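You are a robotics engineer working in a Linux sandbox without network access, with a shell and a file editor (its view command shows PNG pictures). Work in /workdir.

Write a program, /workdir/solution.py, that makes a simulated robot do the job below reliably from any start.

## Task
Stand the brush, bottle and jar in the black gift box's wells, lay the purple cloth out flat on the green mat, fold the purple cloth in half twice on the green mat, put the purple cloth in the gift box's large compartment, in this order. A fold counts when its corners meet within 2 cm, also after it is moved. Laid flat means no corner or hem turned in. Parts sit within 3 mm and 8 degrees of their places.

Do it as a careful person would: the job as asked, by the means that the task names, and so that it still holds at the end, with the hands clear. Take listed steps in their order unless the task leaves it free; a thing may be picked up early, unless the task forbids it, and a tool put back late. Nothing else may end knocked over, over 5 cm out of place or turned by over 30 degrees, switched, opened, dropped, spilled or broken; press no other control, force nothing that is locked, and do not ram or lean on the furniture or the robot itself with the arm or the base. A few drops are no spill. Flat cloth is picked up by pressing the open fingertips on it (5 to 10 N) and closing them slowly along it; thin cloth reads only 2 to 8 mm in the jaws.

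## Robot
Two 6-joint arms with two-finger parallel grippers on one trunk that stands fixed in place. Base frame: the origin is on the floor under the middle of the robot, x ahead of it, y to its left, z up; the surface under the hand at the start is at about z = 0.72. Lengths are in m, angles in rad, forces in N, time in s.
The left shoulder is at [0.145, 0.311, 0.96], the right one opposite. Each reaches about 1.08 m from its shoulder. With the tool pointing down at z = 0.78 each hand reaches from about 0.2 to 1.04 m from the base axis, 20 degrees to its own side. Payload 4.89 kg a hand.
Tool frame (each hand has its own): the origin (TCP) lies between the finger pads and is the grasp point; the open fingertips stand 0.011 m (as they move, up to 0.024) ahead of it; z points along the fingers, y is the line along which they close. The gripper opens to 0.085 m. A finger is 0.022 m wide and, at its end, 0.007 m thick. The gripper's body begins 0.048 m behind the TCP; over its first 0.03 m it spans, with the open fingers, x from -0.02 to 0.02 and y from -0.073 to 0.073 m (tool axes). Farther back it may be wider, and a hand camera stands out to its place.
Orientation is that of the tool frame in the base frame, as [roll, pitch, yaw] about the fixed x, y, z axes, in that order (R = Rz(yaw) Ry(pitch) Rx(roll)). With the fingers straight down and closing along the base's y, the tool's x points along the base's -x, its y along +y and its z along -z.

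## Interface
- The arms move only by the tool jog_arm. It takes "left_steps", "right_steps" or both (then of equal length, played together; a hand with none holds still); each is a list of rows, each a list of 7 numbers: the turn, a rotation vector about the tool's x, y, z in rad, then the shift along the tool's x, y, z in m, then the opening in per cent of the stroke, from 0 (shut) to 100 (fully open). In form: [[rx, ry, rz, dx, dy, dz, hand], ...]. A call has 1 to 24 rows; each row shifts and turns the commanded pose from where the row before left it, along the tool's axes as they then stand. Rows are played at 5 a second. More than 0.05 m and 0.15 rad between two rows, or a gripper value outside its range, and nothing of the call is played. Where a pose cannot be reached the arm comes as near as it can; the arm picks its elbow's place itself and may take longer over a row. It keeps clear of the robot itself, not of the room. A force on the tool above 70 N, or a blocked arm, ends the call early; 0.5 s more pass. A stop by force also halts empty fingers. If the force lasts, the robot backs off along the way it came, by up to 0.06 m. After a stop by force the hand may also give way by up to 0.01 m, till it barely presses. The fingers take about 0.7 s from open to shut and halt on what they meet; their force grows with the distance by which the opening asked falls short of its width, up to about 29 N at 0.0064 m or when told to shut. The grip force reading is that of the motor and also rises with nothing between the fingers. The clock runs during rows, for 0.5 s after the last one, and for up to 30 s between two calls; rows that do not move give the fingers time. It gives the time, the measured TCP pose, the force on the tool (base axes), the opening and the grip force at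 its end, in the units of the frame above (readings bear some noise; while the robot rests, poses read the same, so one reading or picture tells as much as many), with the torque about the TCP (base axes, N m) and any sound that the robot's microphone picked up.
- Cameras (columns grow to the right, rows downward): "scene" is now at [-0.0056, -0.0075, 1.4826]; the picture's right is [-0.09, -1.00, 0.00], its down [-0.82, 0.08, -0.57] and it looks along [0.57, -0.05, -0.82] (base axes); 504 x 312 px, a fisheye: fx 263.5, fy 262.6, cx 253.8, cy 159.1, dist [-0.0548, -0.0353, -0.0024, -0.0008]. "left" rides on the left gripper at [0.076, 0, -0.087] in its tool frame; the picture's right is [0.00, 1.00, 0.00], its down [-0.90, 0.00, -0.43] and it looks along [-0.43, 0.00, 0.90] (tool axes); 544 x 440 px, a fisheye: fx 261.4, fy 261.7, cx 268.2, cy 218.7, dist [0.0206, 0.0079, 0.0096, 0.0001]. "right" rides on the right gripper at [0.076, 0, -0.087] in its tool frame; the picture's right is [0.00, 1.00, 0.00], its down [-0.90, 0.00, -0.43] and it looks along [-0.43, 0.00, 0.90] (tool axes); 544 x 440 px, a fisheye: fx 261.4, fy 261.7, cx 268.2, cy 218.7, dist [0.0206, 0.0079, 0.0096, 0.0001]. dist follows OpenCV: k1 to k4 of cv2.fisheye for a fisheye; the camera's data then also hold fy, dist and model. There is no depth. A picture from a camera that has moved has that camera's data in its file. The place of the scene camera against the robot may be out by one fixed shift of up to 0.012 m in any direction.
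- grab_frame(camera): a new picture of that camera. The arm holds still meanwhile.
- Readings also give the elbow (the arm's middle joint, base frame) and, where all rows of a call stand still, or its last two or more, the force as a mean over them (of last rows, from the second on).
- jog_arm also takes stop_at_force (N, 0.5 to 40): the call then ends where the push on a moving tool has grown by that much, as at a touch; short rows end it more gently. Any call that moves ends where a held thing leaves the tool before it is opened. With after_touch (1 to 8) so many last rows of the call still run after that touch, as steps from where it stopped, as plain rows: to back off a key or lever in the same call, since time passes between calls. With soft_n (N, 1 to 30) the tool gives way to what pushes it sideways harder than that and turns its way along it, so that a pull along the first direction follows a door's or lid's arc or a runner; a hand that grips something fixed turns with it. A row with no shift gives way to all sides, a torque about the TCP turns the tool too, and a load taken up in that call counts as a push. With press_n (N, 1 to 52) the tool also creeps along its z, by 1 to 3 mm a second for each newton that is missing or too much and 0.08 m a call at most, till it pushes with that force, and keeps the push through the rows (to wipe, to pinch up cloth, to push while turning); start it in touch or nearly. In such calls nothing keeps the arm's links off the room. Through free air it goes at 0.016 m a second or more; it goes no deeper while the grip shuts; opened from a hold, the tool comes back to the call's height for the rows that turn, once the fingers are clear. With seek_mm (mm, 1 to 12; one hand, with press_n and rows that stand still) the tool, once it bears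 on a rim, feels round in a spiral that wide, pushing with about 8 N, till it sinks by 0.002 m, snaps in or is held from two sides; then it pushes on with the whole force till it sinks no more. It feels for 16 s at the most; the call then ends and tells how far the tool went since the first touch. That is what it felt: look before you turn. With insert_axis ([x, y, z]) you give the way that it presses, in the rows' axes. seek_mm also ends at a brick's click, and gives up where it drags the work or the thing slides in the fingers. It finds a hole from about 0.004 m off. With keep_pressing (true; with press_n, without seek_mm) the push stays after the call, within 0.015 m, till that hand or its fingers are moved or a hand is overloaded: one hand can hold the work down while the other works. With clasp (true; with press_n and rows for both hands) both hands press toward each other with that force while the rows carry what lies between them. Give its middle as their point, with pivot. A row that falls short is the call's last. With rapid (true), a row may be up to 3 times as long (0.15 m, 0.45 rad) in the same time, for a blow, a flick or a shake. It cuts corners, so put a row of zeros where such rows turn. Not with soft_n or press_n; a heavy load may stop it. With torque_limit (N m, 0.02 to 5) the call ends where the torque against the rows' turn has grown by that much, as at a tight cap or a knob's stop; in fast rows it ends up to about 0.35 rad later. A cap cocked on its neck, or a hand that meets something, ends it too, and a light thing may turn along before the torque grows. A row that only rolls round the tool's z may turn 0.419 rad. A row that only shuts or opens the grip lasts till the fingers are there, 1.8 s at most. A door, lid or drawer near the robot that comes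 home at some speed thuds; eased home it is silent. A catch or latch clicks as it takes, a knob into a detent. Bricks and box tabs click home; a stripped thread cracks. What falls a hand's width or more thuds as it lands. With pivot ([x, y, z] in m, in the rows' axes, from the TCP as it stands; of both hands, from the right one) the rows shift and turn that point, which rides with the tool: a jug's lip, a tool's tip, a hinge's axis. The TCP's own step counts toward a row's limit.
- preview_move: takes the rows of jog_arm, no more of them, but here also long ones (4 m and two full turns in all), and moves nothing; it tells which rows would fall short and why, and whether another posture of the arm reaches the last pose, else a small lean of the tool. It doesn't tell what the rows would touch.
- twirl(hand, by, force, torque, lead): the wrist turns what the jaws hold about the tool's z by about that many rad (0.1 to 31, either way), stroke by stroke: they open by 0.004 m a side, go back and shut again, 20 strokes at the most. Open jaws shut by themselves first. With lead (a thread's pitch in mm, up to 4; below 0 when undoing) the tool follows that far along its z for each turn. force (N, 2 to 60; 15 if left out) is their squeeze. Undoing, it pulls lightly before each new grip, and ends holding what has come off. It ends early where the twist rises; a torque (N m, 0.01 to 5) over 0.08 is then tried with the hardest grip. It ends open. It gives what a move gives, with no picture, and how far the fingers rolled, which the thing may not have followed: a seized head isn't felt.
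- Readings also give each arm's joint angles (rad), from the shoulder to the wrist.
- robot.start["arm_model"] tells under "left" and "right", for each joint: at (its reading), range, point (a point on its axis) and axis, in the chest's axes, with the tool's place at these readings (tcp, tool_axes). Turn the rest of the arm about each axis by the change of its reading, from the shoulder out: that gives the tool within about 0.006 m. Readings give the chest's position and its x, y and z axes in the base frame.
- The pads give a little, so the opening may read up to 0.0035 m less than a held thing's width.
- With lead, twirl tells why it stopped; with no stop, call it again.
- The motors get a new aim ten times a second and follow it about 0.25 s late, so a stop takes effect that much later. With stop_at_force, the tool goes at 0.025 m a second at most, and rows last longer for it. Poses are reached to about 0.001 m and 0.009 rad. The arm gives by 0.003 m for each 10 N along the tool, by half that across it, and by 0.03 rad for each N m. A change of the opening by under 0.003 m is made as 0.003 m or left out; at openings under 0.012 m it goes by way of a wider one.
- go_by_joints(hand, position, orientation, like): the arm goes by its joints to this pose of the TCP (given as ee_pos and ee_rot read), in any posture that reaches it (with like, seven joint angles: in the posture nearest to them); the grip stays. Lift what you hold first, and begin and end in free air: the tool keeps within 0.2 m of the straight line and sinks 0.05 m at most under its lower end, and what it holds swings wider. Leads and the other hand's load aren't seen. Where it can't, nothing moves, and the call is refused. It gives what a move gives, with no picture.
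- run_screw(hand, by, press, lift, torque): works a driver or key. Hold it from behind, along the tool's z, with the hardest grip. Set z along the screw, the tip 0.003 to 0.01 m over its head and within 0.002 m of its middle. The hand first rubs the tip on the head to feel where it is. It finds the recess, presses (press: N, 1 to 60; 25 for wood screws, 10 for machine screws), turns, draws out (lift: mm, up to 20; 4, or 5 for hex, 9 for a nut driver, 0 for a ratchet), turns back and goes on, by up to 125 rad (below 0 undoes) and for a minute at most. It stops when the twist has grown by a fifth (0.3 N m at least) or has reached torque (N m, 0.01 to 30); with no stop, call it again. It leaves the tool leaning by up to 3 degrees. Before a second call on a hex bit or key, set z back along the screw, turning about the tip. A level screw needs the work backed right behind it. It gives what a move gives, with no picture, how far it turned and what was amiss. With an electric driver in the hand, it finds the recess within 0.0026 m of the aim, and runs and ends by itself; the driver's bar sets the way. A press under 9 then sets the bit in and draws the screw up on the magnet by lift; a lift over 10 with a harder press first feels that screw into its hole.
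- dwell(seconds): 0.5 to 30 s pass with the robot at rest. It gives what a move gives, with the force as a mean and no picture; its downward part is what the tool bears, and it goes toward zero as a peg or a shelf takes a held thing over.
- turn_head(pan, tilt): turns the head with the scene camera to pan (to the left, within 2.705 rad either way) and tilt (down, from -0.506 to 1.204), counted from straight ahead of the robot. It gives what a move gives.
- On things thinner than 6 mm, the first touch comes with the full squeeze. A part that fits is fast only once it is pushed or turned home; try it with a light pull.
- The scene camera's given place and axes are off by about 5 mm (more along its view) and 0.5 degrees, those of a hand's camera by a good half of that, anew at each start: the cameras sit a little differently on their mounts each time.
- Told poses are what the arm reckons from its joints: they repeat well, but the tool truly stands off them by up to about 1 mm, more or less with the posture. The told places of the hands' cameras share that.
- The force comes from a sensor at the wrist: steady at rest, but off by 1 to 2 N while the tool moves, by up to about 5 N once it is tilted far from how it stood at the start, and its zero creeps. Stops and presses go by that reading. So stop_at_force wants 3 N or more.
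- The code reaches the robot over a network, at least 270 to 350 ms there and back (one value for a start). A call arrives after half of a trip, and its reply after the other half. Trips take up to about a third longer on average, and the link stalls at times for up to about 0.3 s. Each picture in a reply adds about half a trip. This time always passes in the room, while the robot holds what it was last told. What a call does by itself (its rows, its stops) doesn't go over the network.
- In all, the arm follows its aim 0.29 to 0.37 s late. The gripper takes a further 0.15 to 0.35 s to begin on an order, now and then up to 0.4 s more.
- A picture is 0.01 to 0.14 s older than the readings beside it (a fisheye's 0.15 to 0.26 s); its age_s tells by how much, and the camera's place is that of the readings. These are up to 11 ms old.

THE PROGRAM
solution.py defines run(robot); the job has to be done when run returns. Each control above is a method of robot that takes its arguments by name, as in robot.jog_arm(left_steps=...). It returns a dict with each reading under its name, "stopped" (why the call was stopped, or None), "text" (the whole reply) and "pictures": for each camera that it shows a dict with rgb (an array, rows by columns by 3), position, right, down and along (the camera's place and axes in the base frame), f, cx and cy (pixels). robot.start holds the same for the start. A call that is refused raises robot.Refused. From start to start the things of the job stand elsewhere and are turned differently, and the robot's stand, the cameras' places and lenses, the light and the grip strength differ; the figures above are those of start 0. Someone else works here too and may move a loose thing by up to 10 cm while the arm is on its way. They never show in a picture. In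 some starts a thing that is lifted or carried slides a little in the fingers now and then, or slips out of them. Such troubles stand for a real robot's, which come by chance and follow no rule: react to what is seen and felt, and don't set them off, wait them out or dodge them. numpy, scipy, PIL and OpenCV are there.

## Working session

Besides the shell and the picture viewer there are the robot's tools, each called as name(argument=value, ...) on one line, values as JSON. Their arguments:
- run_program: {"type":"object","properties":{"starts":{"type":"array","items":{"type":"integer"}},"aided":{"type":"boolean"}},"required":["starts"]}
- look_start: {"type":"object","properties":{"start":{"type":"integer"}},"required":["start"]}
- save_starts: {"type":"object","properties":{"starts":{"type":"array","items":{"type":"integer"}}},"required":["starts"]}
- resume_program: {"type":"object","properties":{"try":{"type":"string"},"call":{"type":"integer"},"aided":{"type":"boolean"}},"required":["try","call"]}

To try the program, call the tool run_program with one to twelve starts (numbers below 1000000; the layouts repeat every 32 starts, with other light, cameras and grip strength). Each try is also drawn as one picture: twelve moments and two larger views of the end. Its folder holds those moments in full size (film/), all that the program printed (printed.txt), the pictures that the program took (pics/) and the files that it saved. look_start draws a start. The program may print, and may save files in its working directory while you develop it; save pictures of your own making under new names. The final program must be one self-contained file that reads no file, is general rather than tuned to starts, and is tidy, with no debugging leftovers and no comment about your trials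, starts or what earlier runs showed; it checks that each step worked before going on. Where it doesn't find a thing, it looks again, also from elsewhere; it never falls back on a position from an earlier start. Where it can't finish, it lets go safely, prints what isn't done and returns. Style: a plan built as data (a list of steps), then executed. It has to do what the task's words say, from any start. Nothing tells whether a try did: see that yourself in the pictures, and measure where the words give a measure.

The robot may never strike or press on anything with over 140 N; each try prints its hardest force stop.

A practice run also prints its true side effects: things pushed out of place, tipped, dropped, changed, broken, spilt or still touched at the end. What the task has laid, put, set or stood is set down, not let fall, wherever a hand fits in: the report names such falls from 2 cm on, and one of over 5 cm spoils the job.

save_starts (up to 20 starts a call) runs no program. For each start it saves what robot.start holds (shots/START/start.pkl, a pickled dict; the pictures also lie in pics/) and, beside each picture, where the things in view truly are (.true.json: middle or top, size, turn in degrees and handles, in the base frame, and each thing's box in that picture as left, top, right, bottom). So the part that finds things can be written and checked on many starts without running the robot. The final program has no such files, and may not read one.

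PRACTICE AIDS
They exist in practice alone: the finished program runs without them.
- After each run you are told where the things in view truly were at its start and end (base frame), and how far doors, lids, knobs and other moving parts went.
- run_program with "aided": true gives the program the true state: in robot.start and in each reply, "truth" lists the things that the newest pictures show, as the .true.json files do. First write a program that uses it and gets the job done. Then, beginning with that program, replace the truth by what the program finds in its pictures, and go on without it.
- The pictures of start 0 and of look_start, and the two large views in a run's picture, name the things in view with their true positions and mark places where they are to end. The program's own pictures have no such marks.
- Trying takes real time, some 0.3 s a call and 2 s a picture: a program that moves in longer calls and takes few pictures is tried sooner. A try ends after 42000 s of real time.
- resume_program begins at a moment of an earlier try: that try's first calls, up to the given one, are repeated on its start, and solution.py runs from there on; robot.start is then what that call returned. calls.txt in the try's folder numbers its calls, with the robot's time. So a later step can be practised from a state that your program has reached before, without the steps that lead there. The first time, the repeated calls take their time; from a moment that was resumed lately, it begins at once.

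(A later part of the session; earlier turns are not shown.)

```bash
cd /workdir; cat dev/parts.py dev/pinch.py
```

```text
# ---------------------------------------------------------------- standing the parts in their wells

# `held` is the hand's frame in the part's own; `pick` and `put` are the hand's poses at either end.
Carry = namedtuple("Carry", "cost hand held pick put opening")


class Fitter:
    """Stands the parts in the box's wells."""

    def __init__(self, room):
        self.room, self.arms = room, room.arms

    def seat(self, part):
        return self.room.box * Frame(at_height(part.well, BOX_FLOOR), np.eye(3))

    def strain(self, hand, q, opening, obstacles):
        """How awkward it is to come down to q; infinite where that cannot be done."""
        arms = self.arms
        if arms.stretch(hand, q) > -0.002 or arms.twist(hand, q) > arms.ROLL - 0.15:
            return np.inf
        free = min(clearance(shifted(q, z=z), opening, obstacles) for z in (0.0, 0.015, 0.035))
        if free < -0.001:
            return np.inf
        return 60 * max(0.008 - free, 0) + 0.04 * arms.twist(hand, q) + 12 * self.room.crowding(hand, q)

    def grasps(self, part, frame, pitch):
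        """The ways to grip the part with the fingers pitched so, each as (cost, hand's pose, its frame in the part's)."""
        lying = frame.tilt() > 0.8
        aim = frame(UP * (min(0.028, part.height / 2) if lying else part.hold))
        if lying:
            depth, yaws = 0.005, bearing(frame.axes[:, 2]) + np.array([0, np.pi])
        else:
            depth = (part.hold - part.lowest - 0.011 * np.sin(abs(pitch))) / np.cos(pitch)
            yaws = np.arange(24) * np.pi / 12 if part.round else bearing(frame.axes[:, 1]) + np.array([0, np.pi])
        for yaw in yaws:
            slope = 0.0 if part.round else np.arcsin(-frame.axes[:2, 2] @ heading(yaw))
            for roll in (0.0,) if part.round else (0.0, -0.12, 0.12, -0.24, 0.24):
                square = frame_of(pose(aim, aim[2], yaw, heading(yaw) * (pitch + slope)))
                back = Frame(UP * (depth - fingertip(part.width)), np.eye(3))
                rolled = Frame(aim, turned(at_height(heading(yaw), 0) * roll) @ square.axes)
                upright = frame if part.round else Frame(frame.place, turned(UP * yaw) @ turned([0, -slope, 0]) @ turned(UP * np.pi / 2))
                yield 3 * abs(roll), pose_of(rolled * back), upright.inverse() * square * back

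    def best_carry(self, part, goals, pitches):
        """The least awkward way to take the part to one of the goals (frames), or None."""
        frame, obstacles, best = self.room.parts[part.name], self.room.obstacles(part), None
        for hand in HANDS:
            for pitch in pitches:
                picks = []
                for cost, q, held in self.grasps(part, frame, pitch):
                    q = self.arms.unwound(hand, q)
                    picks += [(cost + extra + self.strain(hand, q, part.width + play, obstacles), q, held, part.width + play)
                              for extra, play in ((0.0, 0.02), (0.15, 0.008))]
                picks = sorted((each for each in picks if np.isfinite(each[0])), key=lambda each: each[0])
                for cost, pick, held, opening in picks[:1 if frame.tilt() < 0.8 else 4]:
                    for goal in goals:
                        put = self.arms.unwound(hand, pose_of(goal * held))
                        total = cost + 1.5 * abs(pitch) + self.strain(hand, put, part.width + 0.008, obstacles)
                        if total < (np.inf if best is None else best.cost):
                            best = Carry(total, hand, held, pick, put, opening)
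        return best

    def free_spot(self, part):
        """A place on the mat, clear of the things, that both hands come near."""
        room = self.room
        spots = [room.mat + a * room.out + b * room.left for a in np.linspace(-0.15, 0.15, 7) for b in np.linspace(-0.15, 0.15, 7)]
        obstacles = room.obstacles(part)[:, :2]
        return min(spots, key=lambda xy: max(length(xy - self.arms.shoulder[hand][:2]) for hand in HANDS)
                   + 5 * max(0.0, 0.13 - np.linalg.norm(obstacles - xy, axis=1).min()))

    def plan(self, part):
        """The next carry, and whether it ends in the well; else it ends on the mat, upright where it can."""
        frame, spot = self.room.parts[part.name], self.free_spot(part)
        spins = [Frame((0, 0, 0), turned(UP * yaw)) for yaw in np.arange(24) * np.pi / 12]
        standing = [Frame(at_height(spot, TABLE), spin.axes) for spin in spins]
        gentle = np.array([0.0, -0.08, 0.08, -0.16, 0.16, -0.25, 0.25, -0.35, 0.35, -0.45])
        if frame.tilt() < 0.8:
            carry = self.best_carry(part, [self.seat(part) * spin for spin in spins[::1 if part.round else 12]], gentle)
            if carry and carry.cost < 1.6:
                return carry, True
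            return self.best_carry(part, standing, gentle), False
        carry = self.best_carry(part, standing, (-1.0, -1.1)) if length(frame.place[:2] - spot) < 0.1 else None
        if carry is None:
            axes = turned(UP * (bearing(-self.room.to_box) - bearing(frame.axes[:, 2]))) @ frame.axes
            carry = self.best_carry(part, [Frame(at_height(spot, TABLE + part.width / 2) - axes[:, 2] * part.height / 2, axes)], gentle)
        return carry, False

    def still_there(self, part, hand):
        """Whether one more picture shows the part where it was measured."""
        known = self.room.parts[part.name]
        view = self.arms.look(hand)
        if not view.shows(known(UP * part.height)):
            return True
        frame, overlap = part_closely(part, [view], known, (1.5,))
        moved = view.cast(frame(UP * part.hold), TABLE) - view.cast(known(UP * part.hold), TABLE)
        DBG.log("still there", round(overlap, 2), moved * 1000)  # dbg
        return overlap > 0.4 and length(moved) < 0.004

    def pick(self, part, carry):
        arms, hand = self.arms, carry.hand
        self.room.bring({hand: shifted(carry.pick, z=0.075)}, STROKE)
        if not self.still_there(part, hand):
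            raise Trouble(f"the {part.name} has been moved")
        arms.go(hand, shifted(carry.pick, z=0.045), grip=carry.opening, rest=1)
        if arms.go(hand, carry.pick, step=0.006, stop_at_force=4):
            raise Trouble(f"the fingers met something on the way to the {part.name}")
        arms.go(hand, carry.pick, rest=1)
        error = frame_of(carry.pick).inverse() * arms.frame(hand)
        arms.play({hand: [(arms.pose(hand), opening) for opening in (part.width + 0.004, part.width - 0.003, 0.0, 0.0)]})
        DBG.log("gripped", arms.opening(hand), arms.squeeze(hand), error.place * 1000)  # dbg
        if not self.holds(part, hand):
            raise Trouble(f"the fingers missed the {part.name}")
        return carry.held * Frame(error.place * (1, 0, 1), error.axes)

    def holds(self, part, hand):
        return part.width - 0.006 < self.arms.opening(hand) < part.width + 0.003 and self.arms.squeeze(hand) > 3

    def carry_over(self, part, carry):
        """Lift the part just over what lies on its way, and bring it above its goal."""
        arms, hand = self.arms, carry.hand
        obstacles = self.room.obstacles(part)
        way = np.linspace(carry.pick[:2], carry.put[:2], 12)
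        near = np.linalg.norm(obstacles[:, None, :2] - way, axis=2).min(1) < 0.09
        z = obstacles[near, 2].max(initial=TABLE + 0.01) + 0.016 + length(carry.held.place)
        arms.go(hand, shifted(arms.pose(hand), z=0.015), step=0.008)
        DBG.inhand("lifted", self, part, hand, carry.held)  # dbg
        arms.go(hand, arms.raised(hand, z), shifted(carry.put, z=max(z - carry.put[2], 0.02)), step=0.03, rest=2)
        if not self.holds(part, hand):
            raise Slip(f"the {part.name} slipped from the fingers")

    def lower(self, hand, put):
        """Lower the held part to `put`; returns how far above it the part came to bear."""
        arms = self.arms
        arms.go(hand, shifted(put, z=0.018), step=0.012, rest=1)
        arms.go(hand, shifted(put, z=0.016), rest=1)
        arms.go(hand, shifted(put, z=-0.005), step=0.002, stop_at_force=4)
        DBG.log("lowered", (arms.place(hand) - put[:3]) * 1000, arms.readings[hand + "_force"])  # dbg
        return arms.place(hand)[2] - put[2]

    def let_go(self, part, hand):
        arms = self.arms
        arms.set_grips({hand: part.width + 0.008}, 4)
        arms.go(hand, shifted(arms.pose(hand), z=0.05), step=0.015)

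    def insert(self, part, carry, held):
        room, arms, hand = self.room, self.arms, carry.hand
        spin = self.seat(part).inverse() * frame_of(carry.put) * carry.held.inverse()
        box, share = box_closely([arms.look(hand)], room.box)
        DBG.inhand("over", self, part, hand, held); DBG.log("box check", share, (box.place - room.box.place) * 1000)  # dbg
        if share < 0.35 or length(box(at_height(part.well, 0)) - room.box(at_height(part.well, 0))) > 0.0025:
            room.find_box(hand)
        put = arms.unwound(hand, pose_of(self.seat(part) * spin * held))
        if length(arms.place(hand)[:2] - put[:2]) > 0.01:
            room.bring({hand: shifted(put, z=0.03)})
        if self.lower(hand, put) > 0.005:
            DBG.inhand("stuck", self, part, hand, held)  # dbg
            arms.play({hand: [(arms.pose(hand), 0.0)] * 3}, press_n=8, seek_mm=4, insert_axis=list(-arms.frame(hand).axes[2]))
            DBG.log("seek", (arms.place(hand) - put[:3]) * 1000, arms.readings["text"][:300])  # dbg
        self.let_go(part, hand)
        room.parts[part.name] = self.seat(part) * spin

    def seated(self, part):
        """Whether the part is seen to stand in its well."""
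        room = self.room
        xy = self.seat(part).place[:2]
        views = room.views_of(room.handiest(xy) if self.arms.place("left")[2] > room.HIGH < self.arms.place("right")[2]
                              else min(HANDS, key=lambda hand: self.arms.place(hand)[2]), xy, room.LOW + 0.005, (-1.57, 1.57))
        box, share = box_closely(views, room.box)
        if share > 0.35:
            room.box = box
        frame, overlap = part_closely(part, views, self.seat(part), sunk=INSERT_TOP - BOX_FLOOR)
        off = self.seat(part).inverse() * frame
        skew = 0.0 if part.round else max(off.tilt(), abs(wrap(bearing(off.axes[:, 0]), np.pi)))
        DBG.log("seated?", part.name, round(share, 2), round(overlap, 2), off(UP * part.hold) * 1000 - UP * part.hold * 1000, round(np.degrees(skew), 1)); DBG.seat(part)  # dbg
        miss = off(UP * part.hold) - UP * part.hold
        return share > 0.35 and overlap > 0.5 and length(miss[:2]) < 0.003 and abs(miss[2]) < 0.004 and skew < 0.09

    def stand(self, part, attempt):
        room = self.room
        for _ in range(4):
            if part.name not in room.parts:
                room.find_part(part)
            xy = room.parts[part.name].place[:2]
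            if not room.measure_part(part, room.handiest(xy)):
                room.find_part(part)
                continue
            carry, home = self.plan(part)
            if carry is None:
                raise Trouble(f"there is no room to grip the {part.name}")
            DBG.log("carry", part.name, home, round(carry.cost, 2), carry.hand, carry.pick, carry.put, carry.opening)  # dbg
            if home:
                if carry.hand != room.handiest(xy) and not room.measure_part(part, carry.hand):
                    continue
                room.find_box(carry.hand)
                carry, home = self.plan(part)
            held = self.pick(part, carry)
            self.carry_over(part, carry)
            if home:
                self.insert(part, carry, held)
                if self.seated(part):
                    return
                raise Trouble(f"the {part.name} does not sit in its well")
            self.lower(carry.hand, carry.put)
            self.let_go(part, carry.hand)
            room.parts[part.name] = frame_of(carry.put) * carry.held.inverse()
        raise Trouble(f"the {part.name} could not be brought to its well")

# ---------------------------------------------------------------- hands on the cloth

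# The fingers are set down round `place`, `opening` apart along `inward`, and meet `shift` further that way.
Pinch = namedtuple("Pinch", "place inward opening shift", defaults=[0.0])


def pinch_at(edge, inward, margin, opening):
    """A pinch whose outer finger starts `margin` inside the cloth's edge, while the inner one stands still."""
    return Pinch(edge + (margin + opening / 2) * inward, inward, opening, opening / 2)


class Moved(Trouble):
    """The cloth is no longer where it was seen."""


class Pincher:
    """Looks at the cloth, pinches it up, carries it and lets it go."""

    def __init__(self, room):
        self.room, self.arms = room, room.arms
        self.seen_at = None

    def holds(self, hand):
        return self.arms.grip[hand] == 0 and self.arms.opening(hand) > 0.001 and self.arms.squeeze(hand) > 3

    def holding(self):
        return [hand for hand in HANDS if self.holds(hand)]

    def fingertips(self, hand):
        return self.arms.frame(hand)(UP * fingertip(self.arms.opening(hand)))

    def watch(self, hand, xy, height=0.33, turns=(0.0,), z=TABLE + 0.002):
        """The cloth's outline as one hand's camera shows it from above xy, or None."""
        room, arms, views = self.room, self.arms, []
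        for turn in turns:
            yaw = arms.azimuth(hand, xy) + turn
            over = pose(xy + heading(yaw) * (0.066 - 0.12 * height), TABLE + height, yaw)
            room.bring({hand: over}, STROKE, staying=self.holding())
            views.append(arms.look(hand))
        return cloth_outline(views, xy, z=z)

    def find(self, near=None, **how):
        """The whole outline of the cloth, which lies free; looked for ever further afield."""
        room, xy = self.room, self.seen_at if near is None else near
        elsewhere = [room.spot(room.middle + out, along) for along in (-0.3, 0.05, 0.4) for out in (0.1, -0.12)]
        if xy is None:
            outline = cloth_outline(room.head_views(), room.mat, 0.8, 0.004)
            xy = elsewhere.pop(0) if outline is None else outline.centre
        for _ in range(10):
            outline = self.watch(room.handiest(xy), xy, **how)
            if outline is not None and not outline.cut_off:
                self.seen_at = outline.centre
                return outline
            if outline is not None:
                xy, how["height"] = outline.centre, min(how.get("height", 0.33) + 0.05, 0.45)
            elif elsewhere:
                xy, how["height"] = elsewhere.pop(0), 0.38
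        raise Trouble("the purple cloth is not in sight")

    def tips_at(self, xy, height, yaw, lean, opening):
        """The pose with the fingertips over xy, the lowest of them `height` above the table."""
        axes = frame_of(pose(xy, 0, yaw, lean)).axes
        rise = np.abs(axes[2, :2]) @ (0.011, opening / 2 + 0.007)
        place = at_height(xy, TABLE + height + rise) - axes[:, 2] * fingertip(opening)
        return pose(place, place[2], yaw, lean)

    def lean_for(self, hand, xy, height, opening=0.0, least=(0.0, 0.0)):
        """How the hand must lean, from `least` on outward, to have its fingertips there."""
        leans = least + np.arange(0, 1.2, 0.02)[:, None] * unit(xy - self.arms.shoulder[hand][:2])
        return next((lean for lean in leans if self.arms.stretch(hand, self.tips_at(xy, height, 0.0, lean, opening)) <= 0), leans[-1])

    def reaching(self, hand, xy, height, yaw, opening=0.0, lean=(0.0, 0.0)):
        """The same, leaning as the arm needs it, and higher where the gripper would meet something."""
        obstacles = self.room.obstacles()
        for extra in np.arange(0, 0.1, 0.004):
            q = self.tips_at(xy, height + extra, yaw, self.lean_for(hand, xy, height + extra, opening, lean), opening)
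            if clearance(q, opening, obstacles) > -0.003:
                break
        return q

    def pinch_poses(self, hand, pinch, turn):
        """The ways to set both fingertips down for a pinch that is to be turned later, each with its cost."""
        arms, obstacles, xy = self.arms, self.room.obstacles(), pinch.place
        for swing, side in itertools.product((0.0, -0.2, 0.2, -0.4, 0.4, -0.7, 0.7), (-1, 1)):
            yaw = arms.unwound(hand, pose(xy, TABLE, bearing(pinch.inward) + swing + side * np.pi / 2))[3]
            way = heading(yaw) * np.sign(heading(yaw) @ (xy - arms.shoulder[hand][:2]))
            way *= -1 if arms.cramp(hand, pose(xy, TABLE + 0.02)) > 0 else 1
            for lean in np.arange(0, 0.8, 0.04):
                q = self.tips_at(xy, self.room.floor(xy), yaw, way * lean, pinch.opening)
                if arms.stretch(hand, shifted(q, z=0.015)) <= -0.004 and arms.cramp(hand, q) <= 0:
                    free = clearance(q, pinch.opening, obstacles)
                    twist = max(arms.twist(hand, q), arms.twist(hand, shifted(q, yaw=turn)))
                    if free > 0.004 and twist < arms.ROLL - 0.1:
                        yield 2 * abs(swing) + lean + 0.15 * twist + 50 * max(0.01 - free, 0), q
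                    break

    def best_poses(self, pinches, turn=0.0):
        """How awkward the pinches are at the least, and the poses for them; None if they cannot be made."""
        others = {hand: self.arms.pose(hand) for hand in self.holding() if hand not in pinches}
        best = (np.inf, None)
        for choice in itertools.product(*(self.pinch_poses(hand, pinches[hand], turn) for hand in pinches)):
            cost, poses = sum(cost for cost, _ in choice), dict(zip(pinches, (q for _, q in choice)))
            if cost < best[0]:
                apart = self.arms.apart({**poses, **others}) if len(poses) + len(others) == 2 else 1.0
                cost += 20 * max(0.04 - apart, 0)
                if apart > 0.005 and cost < best[0]:
                    best = (cost, poses)
        return best

    def still_there(self, hand, outline, xy):
        """Whether the hand's camera shows the cloth round xy where the outline has it."""
        view, chart = self.arms.look(hand), Chart(xy, 0.07, 0.005, TABLE + 0.003)
        depth = outline.depth(chart.points[..., :2].reshape(-1, 2)).reshape(chart.size, -1)
        telling = view.shows(chart.points) & (np.abs(depth) > 0.007)
        wrong = ((view.sample(purpleness(view), chart.points) > 0) != (depth > 0))[telling]
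        wrong.sum() > 3 and DBG.log("     still there", wrong.sum(), telling.sum())  # dbg
        return wrong.sum() <= 0.05 * telling.sum() + 3

    def touch_down(self, hand, force=4):
        arms = self.arms
        arms.go(hand, shifted(arms.pose(hand), z=-0.035), step=0.008, stop_at_force=force)
        return arms.pose(hand)

    def across(self, hand, inward):
        """The way from the outer finger to the inner one."""
        line = unit(self.arms.frame(hand).axes[:2, 1])
        return line * np.sign(line @ inward)

    def nip(self, hand, pinch, press):
        """Press the open fingertips on the cloth, close them along it and lift; True if they hold."""
        arms, q, inward = self.arms, self.touch_down(hand), self.across(hand, pinch.inward)
        closing = [(shifted(q, inward * pinch.shift * (1 - gap / pinch.opening), fingertip(gap) - fingertip(pinch.opening)), gap)
                   for gap in np.linspace(pinch.opening, 0, 9)]
        try:
            arms.play({hand: closing[:1] * 3 + closing + closing[-1:] * 3}, press_n=press)
            pressed = (np.round(arms.readings[hand + "_force"], 1), round(arms.place(hand)[2] - TABLE, 4))  # dbg
            arms.go(hand, shifted(arms.pose(hand), z=0.015), step=0.008, rest=1)
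        except Slip:
            pressed = "slip"  # dbg
            return False
        finally:  # dbg
            DBG.log("     nip", hand, q[3:].round(2), "from", round(pinch.opening, 3), "holds", arms.opening(hand), self.holds(hand), press, *locals().get("pressed", ()))  # dbg
        return self.holds(hand) and arms.opening(hand) > 0.0014

    def approach(self, poses, openings, outline=None):
        """Bring the fingertips to just above their places; given an outline, see that the cloth has not been moved."""
        self.room.bring({hand: shifted(q, z=0.07) for hand, q in poses.items()}, STROKE, staying=self.holding())
        if outline and not all(self.still_there(hand, outline, q[:2]) for hand, q in poses.items()):
            raise Moved("the purple cloth has been moved")
        self.arms.move({hand: [shifted(q, z=0.035), shifted(q, z=0.018)] for hand, q in poses.items()}, openings, rest=2)

    def pinch(self, pinches, outline=None, turn=0.0, press=7, heel=0.0):
        """Take hold of the cloth, with a second and wider try for a hand that misses; `heel` lowers the outer finger."""
        arms, poses = self.arms, self.best_poses(pinches, turn)[1]
        if poses is None:
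            raise Trouble("there is no room to pinch the purple cloth")
        poses = {hand: q + pose(-pinches[hand].inward * heel * 0.023, 0, 0, pinches[hand].inward * heel) for hand, q in poses.items()}
        self.approach(poses, {hand: pinches[hand].opening for hand in poses}, outline)
        for hand, q in poses.items():
            first = pinches[hand]
            if not self.nip(hand, first, press):
                wider = first._replace(opening=min(first.opening + 0.012, STROKE), shift=first.shift * 1.25)
                arms.set_grips({hand: wider.opening})
                arms.go(hand, shifted(q, first.shift / 3 * first.inward, 0.018), rest=1)
                if not self.nip(hand, wider, press + 2):
                    raise Trouble("the fingers missed the purple cloth")

    def carry(self, legs, **options):
        """Take the hands through legs of {hand: pose}, and see that they still hold the cloth."""
        self.arms.move({hand: [leg[hand] for leg in legs] for hand in legs[0]}, **options)
        if not all(self.holds(hand) for hand in legs[0]):
            raise Slip("the purple cloth slipped from the fingers")

    def draw_out(self, ends, yaws, lead, hang, run, floor=0.0, last=0.008, lean=0.0, opening=0.0):
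        """Lay the hanging cloth down behind the hands, which end at `ends`; its hem is first swept along for `run`."""
        path = ((hang + run + 0.03, hang + 0.035, 0.0), (hang + run, hang - 0.008, 0.0), (0.9 * hang + 0.25 * run, 0.9 * hang - 0.008, 0.0),
                (0.45 * hang, 0.42 * hang, 0.5), (0.025, last + 0.014, 0.9), (0.0, last, 1.0))
        legs = [{hand: self.reaching(hand, end - lead * back, floor + height, yaws[hand], opening * (share == 1), -lead * lean * share)
                 for hand, end in ends.items()} for back, height, share in path]
        self.carry(legs[:1], rest=2)
        self.carry(legs[1:], step=0.025)

    def shake(self, hands):
        arms, swing = self.arms, 0.09 * self.room.out
        arms.play({hand: [(arms.within_reach(hand, shifted(arms.pose(hand), -swing * k)), 0.0) for k in (1, 0, 1, 0, 0)]
                   for hand in hands}, rapid=True)

    def let_go(self, hands, opening=0.045):
        arms = self.arms
        arms.set_grips(dict.fromkeys(hands, opening), 3)
        arms.move({hand: [shifted(arms.pose(hand), z=0.05)] for hand in hands})

    def unpinch(self, hand, inward, opening, press=4, pin=1.0):
        """Press the fingertips down and draw the outer one away, which smooths out a ridge."""
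        q, inward = self.touch_down(hand, 3), self.across(hand, inward)
        opening = [(shifted(q, -inward * pin * gap / 2, fingertip(gap) - fingertip(0)), gap) for gap in np.linspace(0.012, opening, 7)]
        self.arms.play({hand: opening + opening[-1:]}, press_n=press)
```

```bash
cd /workdir; cat dev/sheet.py dev/cloth.py
```

```text
# ---------------------------------------------------------------- seeing the cloth

SIDE = 0.287                 # the cloth's edge

Tip = namedtuple("Tip", "place angle inward")


def purpleness(view):
    red, blue, _ = view.tints()
    return np.minimum(red + blue - 0.36, 2 * np.minimum(red + 0.03, blue - 0.15))


class Outline:
    """The cloth's outline from above, anticlockwise in even steps."""

    STEP = 0.002

    def __init__(self, points, cut_off):
        closed = np.vstack([points, points[:1]])
        run = np.append(0, np.cumsum(np.linalg.norm(np.diff(closed, axis=0), axis=1)))
        self.points = np.stack([np.interp(np.arange(0, run[-1], self.STEP), run, column) for column in closed.T], 1)
        shape = (self.points * 1000).astype(np.float32)
        if cv2.contourArea(shape, oriented=True) < 0:
            self.points = self.points[::-1]
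        moments = cv2.moments(shape)
        self.share = moments["m00"] * 1e-6 / SIDE ** 2
        self.centre = np.array([moments["m10"], moments["m01"]]) / moments["m00"] / 1000
        self.cut_off = cut_off
        self.corners = self._fitted_corners()
        self.sides = np.linalg.norm(np.roll(self.corners, -1, 0) - self.corners, axis=1)
        self.gaps = np.array([length(self.nearest(corner) - corner) for corner in self.corners])

    def _fitted_corners(self):
        """Where straight lines through the middle parts of the four sides meet."""
        rough, lines = rectangle_round(self.points), []
        for start, end in zip(rough, np.roll(rough, -1, 0)):
            way, span = unit(end - start), length(end - start)
            along, inward = (self.points - start) @ way, (self.points - start) @ leftward(way)
            on_side = (np.abs(along / span - 0.5) < 0.36) & (inward < 0.03)
            if on_side.sum() < 12:
                return rough
            slope, offset = np.polyfit(along[on_side], inward[on_side], 1)
            normal = leftward(way) - np.clip(slope, -0.3, 0.3) * way
            lines.append((normal, normal @ start + offset))
        return np.array([np.linalg.solve([a[0], b[0]], [a[1], b[1]]) for a, b in zip(lines[-1:] + lines, lines)])

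    def nearest(self, xy):
        return self.points[np.linalg.norm(self.points - xy, axis=1).argmin()]

    def depth(self, points):
        """How far inside the outline each point lies."""
        shape = (self.points * 1000).astype(np.float32)
        return np.array([cv2.pointPolygonTest(shape, tuple(point * 1000), True) for point in points]) / 1000

    def tips(self, bluntest=2.4, span=0.024):
        """The places where the outline comes to a point."""
        steps = int(span / self.STEP)
        ahead, behind = (np.arctan2(*(np.roll(self.points, shift, 0) - self.points).T[::-1]) for shift in (-steps, steps))
        angles = (behind - ahead) % (2 * np.pi)
        sharpest = ndimage.minimum_filter1d(angles, 3 * steps // 2, mode="wrap")
        return [Tip(self.points[i], angles[i], heading(ahead[i] + angles[i] / 2))
                for i in np.flatnonzero((angles == sharpest) & (angles < max(bluntest, angles.min() + 0.01)))]

    def hems(self):
        """Pairs of tips that may be the two ends of one hem, each with how much speaks against that."""
        found = []
        for first, second in itertools.permutations(self.tips(2.5), 2):
            way, span = unit(second.place - first.place), length(second.place - first.place)
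            if not 0.72 * SIDE < span < 1.08 * SIDE or leftward(way) @ (self.centre - first.place) < 0:
                continue
            bulge = np.abs(self.depth(np.linspace(first.place, second.place, 12))).max()
            inward = [unit(leftward(way) + way), unit(leftward(way) - way)]
            skew = sum(abs(wrap(bearing(tip.inward) - bearing(ideal))) + 0.5 * abs(tip.angle - 1.65)
                       for tip, ideal in zip((first, second), inward))
            ends = [Tip(tip.place, tip.angle, unit(tip.inward + ideal)) for tip, ideal in zip((first, second), inward)]
            found.append((skew + 25 * bulge + 15 * max(0.0, 0.96 * SIDE - span), ends))
        return found


def cloth_outline(views, near, half=0.4, cell=0.0015, z=TABLE + 0.002):
    """The outline that all the views agree on, or None where they show no cloth."""
    chart = Chart(near, half, cell, z)
    score = np.min([np.where(view.shows(chart.points), view.sample(purpleness(view), chart.points), np.inf) for view in views], 0)
    unseen = np.isinf(score)
    mask = ndimage.binary_opening(ndimage.binary_closing((score > 0) & ~unseen, iterations=2))
    for points, area in chart.patches(mask)[:1]:
        if area > 0.003:
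            columns, rows = chart.cells(points).round().astype(int).T
            cut_off = ndimage.binary_dilation(unseen, iterations=3, border_value=1)[rows, columns].any()
            return Outline(ndimage.gaussian_filter1d(points, 1.0, axis=0, mode="wrap"), bool(cut_off))
    return None

# ---------------------------------------------------------------- laying the cloth out flat

class Spreader:
    """Works the cloth from a heap to lying flat on the mat.

    The corner that trails when the cloth is drawn over the table comes to lie free; taken with the next
    corner along its hem, it lets the cloth hang open.
    """

    def __init__(self, hands):
        self.hands, self.room, self.arms = hands, hands.room, hands.arms
        self.drawn = None        # the way the cloth was last drawn over the table

    def room_round(self, offset, half):
        """How far the box and the parts keep from an oblong at that offset from the mat's middle."""
        room = self.room
        points = (room.obstacles()[:, :2] - room.mat) @ np.transpose([room.out, room.to_box])
        return (np.abs(points - offset) - half).max(1).min()

    def mat_spot(self):
        """Where on the mat the cloth's middle is to lie: clear of the box, and handy for both arms."""
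        room, lane = self.room, np.array([np.sign(self.room.middle) * 0.07, 0.0])

        def cost(offset):
            centre = room.spot(*offset)
            lean = max(length(self.hands.lean_for(hand, centre + 0.125 * (room.out + side * room.left), 0.006))
                       for hand, side in zip(HANDS, (1, -1)))
            margins = np.append(MAT / 2 - np.abs(offset) - SIDE / 2, self.room_round(offset + lane, np.abs(lane) + SIDE / 2) - 0.015)
            return 1.5 * lean ** 2 + 12 * np.maximum(0.03 - margins, 0).sum() + length(centre - room.HANDY * room.out)
        return room.spot(*min(itertools.product(np.linspace(-0.055, 0.055, 9), np.linspace(-0.06, 0.06, 13)), key=cost))

    def work_spot(self):
        """The middle of a free stretch of table, handy for both arms."""
        room = self.room

        def cost(offset):
            centre = room.spot(*offset)
            nearest = centre[0] - 0.165 * abs(room.out[0]) - 0.15 * abs(room.left[0])
            strain = max(self.arms.stretch(hand, pose(centre + 0.15 * room.out, TABLE + 0.03)) for hand in HANDS)
            cramp = max(self.arms.cramp(hand, pose(centre - 0.16 * room.out, TABLE + 0.03)) for hand in HANDS)
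            return 2.5 * max(cramp + 0.03, 0) + 30 * max(0.035 - self.room_round(offset, (0.19, 0.22)), 0) + 15 * max(0.33 - nearest, 0) \
                + 3 * max(strain + 0.02, 0) + length(centre - (0.5, 0.0))
        outs = np.sign(room.middle) * np.linspace(0.0, 0.36, 25)
        return room.spot(*min(itertools.product(outs, np.linspace(-0.2, 0.2, 21)), key=cost))

    def turn_abreast(self, left, right):
        """The turn that brings hands at these two places side by side."""
        return wrap(bearing(self.room.left) - bearing(left[:2] - right[:2]))

    def abreast(self, xy, span, height, yaws):
        """Both hands side by side over xy."""
        return {hand: self.hands.reaching(hand, place, height, yaws[hand]) for hand, place in self.beside(xy, span).items()}

    def stretch(self, xy, height):
        """Lift the cloth with both hands and draw it just taut; returns the hands' distance and their yaws."""
        arms, hands = self.arms, self.hands
        left, right = map(hands.fingertips, HANDS)
        yaws = {hand: arms.pose(hand)[3] + self.turn_abreast(left, right) for hand in HANDS}
        span = length(left - right) - 0.005
        hands.carry([{hand: shifted(arms.pose(hand), z=0.12) for hand in HANDS}, self.abreast(xy, span, height, yaws)])
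        free = OTHER[self.room.box_hand]
        hands.carry([{free: self.abreast(xy, min(span + 0.3, 0.86 - span), height, yaws)[free]}], step=0.006, stop_at_force=3.5)
        taut = length(hands.fingertips("left") - hands.fingertips("right"))
        DBG.log("     span", round(span, 3), round(taut, 3)); DBG.held("taut", arms, HANDS, self.room.out)  # dbg
        return taut, yaws

    def beside(self, xy, span):
        return {hand: xy + side * span / 2 * self.room.left for hand, side in zip(HANDS, (1, -1))}

    def spread(self, lead):
        """Stretch the cloth between both hands, shake it and draw it out on the free table."""
        hands, middle = self.hands, self.work_spot()
        hands.seen_at = middle + 0.03 * lead
        span, yaws = self.stretch(middle, 0.38)
        hands.carry([self.abreast(middle, span - 0.01, 0.38, yaws)])
        hands.shake(HANDS)
        hands.draw_out(self.beside(middle + 0.16 * lead, span - 0.01), yaws, lead, 0.255, 0.05, last=0.01)
        hands.let_go(HANDS)
        self.drawn = lead

    def lay_on_mat(self, lead):
        """Stretch the cloth by the corners of a hem and draw it out on the mat, that hem ahead."""
        room, hands = self.room, self.hands
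        hands.seen_at = self.mat_spot()
        finish = hands.seen_at + lead * (SIDE / 2 - 0.03)
        span, yaws = self.stretch(finish - lead * 0.33, 0.33)
        hands.draw_out(self.beside(finish, span - 0.006), yaws, lead, 0.25, 0.12, last=0.006)
        for hand, side in zip(HANDS, (1, -1)):
            hands.unpinch(hand, -unit(lead + side * room.left), 0.06, V["unpinch"])
        hands.let_go(HANDS, 0.06)
        self.drawn = lead

    def smooth(self, outline, corners):
        """Stroke these corners outward, while the other finger holds the cloth."""
        hands = self.hands
        for corner in corners:
            stroke = pinch_at(corner, unit(outline.centre - corner), -0.006, 0.07)
            _, poses = min((hands.best_poses({hand: stroke}) for hand in HANDS), key=lambda each: each[0])
            for hand, q in (poses or {}).items():
                hands.approach({hand: shifted(q, stroke.inward * 0.029, 0.008)}, {hand: 0.012})
                hands.unpinch(hand, stroke.inward, stroke.opening, V["iron"])
                hands.let_go([hand], stroke.opening)

    def trail(self, hand):
        """Let the cloth hang from one hand and draw it out on the free table, away from the box."""
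        arms, hands, middle, away = self.arms, self.hands, self.work_spot(), -self.room.to_box
        yaw, hands.seen_at = arms.pose(hand)[3], middle + 0.05 * away

        def at(ahead, height):
            return {hand: hands.reaching(hand, middle + away * ahead, height, yaw)}
        self.room.bring({}, staying=[hand])
        hands.carry([{hand: arms.raised(hand, TABLE + 0.4)}, at(-0.05, 0.47)])
        hands.shake([hand])
        hands.carry([at(-0.19, 0.39), at(-0.06, 0.28), at(0.13, 0.09) if hand == self.room.box_hand else at(0.19, 0.04),
                     at(0.16 if hand == self.room.box_hand else 0.26, 0.016)])

    def take_any(self, hands, tips, margin=0.007):
        """Pinch the first of the tips that one of these hands can get at."""
        pinches = [{hand: pinch_at(tip.place, tip.inward, margin, 0.048)} for hand in hands for tip in tips]
        self.hands.pinch(next((each for each in pinches if self.hands.best_poses(each)[1]), pinches[0]))

    def take_up(self, outline, deep):
        """Take a heap with one hand, at a tip or, if `deep`, by the topmost layer further in."""
        tips = sorted(outline.tips(), key=lambda tip: 0.05 * abs(tip.angle - 1.4) - length(tip.place - outline.centre))
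        DBG.state("heap", self.room, outline, marks=[tips[0].place])  # dbg
        self.take_any([OTHER[self.room.box_hand], self.room.box_hand], tips, 0.05 if deep else 0.007)

    def open_out(self, hand):
        """Trail the cloth from the hand that holds it, take its far end with the other, and spread it."""
        hands = self.hands
        self.trail(hand)
        if hand == self.room.box_hand:
            return
        grip = hands.fingertips(hand)[:2]
        outline = hands.watch(OTHER[hand], grip + 0.3 * self.room.to_box, 0.28)
        if outline is None:
            raise Trouble("the purple cloth does not trail from the hand")
        tips = sorted(outline.tips(2.6), key=lambda tip: -length(tip.place - grip))
        shoulders = [tip for tip in tips if length(tip.place - tips[0].place) > 0.04
                     and length(tip.place - grip) > 0.72 * length(tips[0].place - grip)]
        DBG.state("kite", self.room, outline, marks=[(shoulders + tips)[0].place])  # dbg
        self.take_any([OTHER[hand]], shoulders + tips)
        self.spread(self.room.out)

    def best_hem(self, outline):
        """The pinches at the ends of the likeliest hem, the way it is to lead and how doubtful it is; or None."""
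        room, best = self.room, (2.4, None)
        for doubt, ends in sorted(outline.hems(), key=lambda each: each[0])[:5]:
            behind = [0.0 if self.drawn is None else (outline.centre - end.place) @ self.drawn for end in ends]
            cost = doubt + 1.0 - (8 * max(behind) if self.drawn is not None and outline.share < 0.88 else 4 * outline.share - 2)
            two_deep = outline.share < V["two"] and max(behind) > 0.05
            pinches = [pinch_at(end.place, end.inward, 0.045 if two_deep and back == max(behind) else V["corner"][0],
                                0.046 if two_deep else V["corner"][1]) for end, back in zip(ends, behind)]
            for lead, (left, right) in ((room.out, pinches[::-1]), (-room.out, pinches)):
                turn, held = self.turn_abreast(left.place, right.place), dict(left=left, right=right)
                if abs(turn) < 1.9 and cost < best[0]:
                    total = cost + 0.3 * (self.hands.best_poses(held, turn)[0] + abs(turn) + (not self.ends_on_mat(lead)))
                    if total < best[0]:
                        best = (total, (held, turn, lead, doubt))
        DBG.log("     best hem", round(best[0], 2), best[1] and (round(best[1][1], 2), best[1][2], round(best[1][3], 2)))  # dbg
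        return best[1]

    def ends_on_mat(self, lead):
        """Whether there is table enough before the mat to draw the cloth onto it that way."""
        return self.room.middle * (lead @ self.room.out) < 0

    def on_mat(self, outline):
        offsets = (outline.points - self.room.mat) @ np.transpose([self.room.out, self.room.to_box])
        return bool((np.abs(offsets) < MAT / 2).all())

    def put_down(self):
        """Lower whatever the hands still hold of the cloth to the table, and let go."""
        arms, hands = self.arms, self.hands
        for _ in range(3):
            with contextlib.suppress(Trouble):
                high = [hand for hand in hands.holding() if arms.place(hand)[2] > TABLE + 0.07]
                if high:
                    arms.move({hand: [hands.reaching(hand, hands.fingertips(hand)[:2], 0.03, arms.pose(hand)[3])] for hand in high})
                shut = [hand for hand in HANDS if arms.grip[hand] == 0]
                if shut:
                    hands.let_go(shut)
                return

    def lay_flat(self):
        """Returns the outline of the cloth as it lies flat on the mat."""
        arms, hands = self.arms, self.hands
        self.drawn, idle, takes, slack = None, 0, 0, 0.0
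        for _ in range(24):
            if DBG.now() > V["cap"]: raise SystemExit  # dbg
            try:
                if len(hands.holding()) == 1 and arms.place(hands.holding()[0])[2] > TABLE + 0.12:
                    arms.set_grips({OTHER[hands.holding()[0]]: STROKE})
                    self.open_out(hands.holding()[0])
                self.put_down()
                outline = hands.find()
                if outline.share > 0.92 and self.on_mat(outline):
                    DBG.state("rough", self.room, outline, 0.18)  # dbg
                    if outline.gaps.max() < 0.016 + slack and outline.sides.min() > SIDE - 0.014 - slack:
                        return outline
                    slack, idle = min(slack + 0.003, 0.006), 0
                hem = self.best_hem(outline) if idle < 5 and outline.share > 0.3 else None
                if hem is None:
                    idle, takes = 0, takes + 1
                    self.take_up(outline, deep=takes % 2 == 0)
                    self.open_out(hands.holding()[0])
                    continue
                pinches, turn, lead, doubt = hem
                DBG.state("hem", self.room, outline, marks=[each.place for each in pinches.values()])  # dbg
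                idle += 1
                hands.pinch(pinches, turn=turn)
                self.drawn = None
                (self.lay_on_mat if doubt < 1.0 and outline.share > 0.55 and self.ends_on_mat(lead) else self.spread)(lead)
            except Trouble as trouble:
                DBG.log("TROUBLE", trouble)  # dbg
                continue
        raise Trouble("the purple cloth does not come flat")
```

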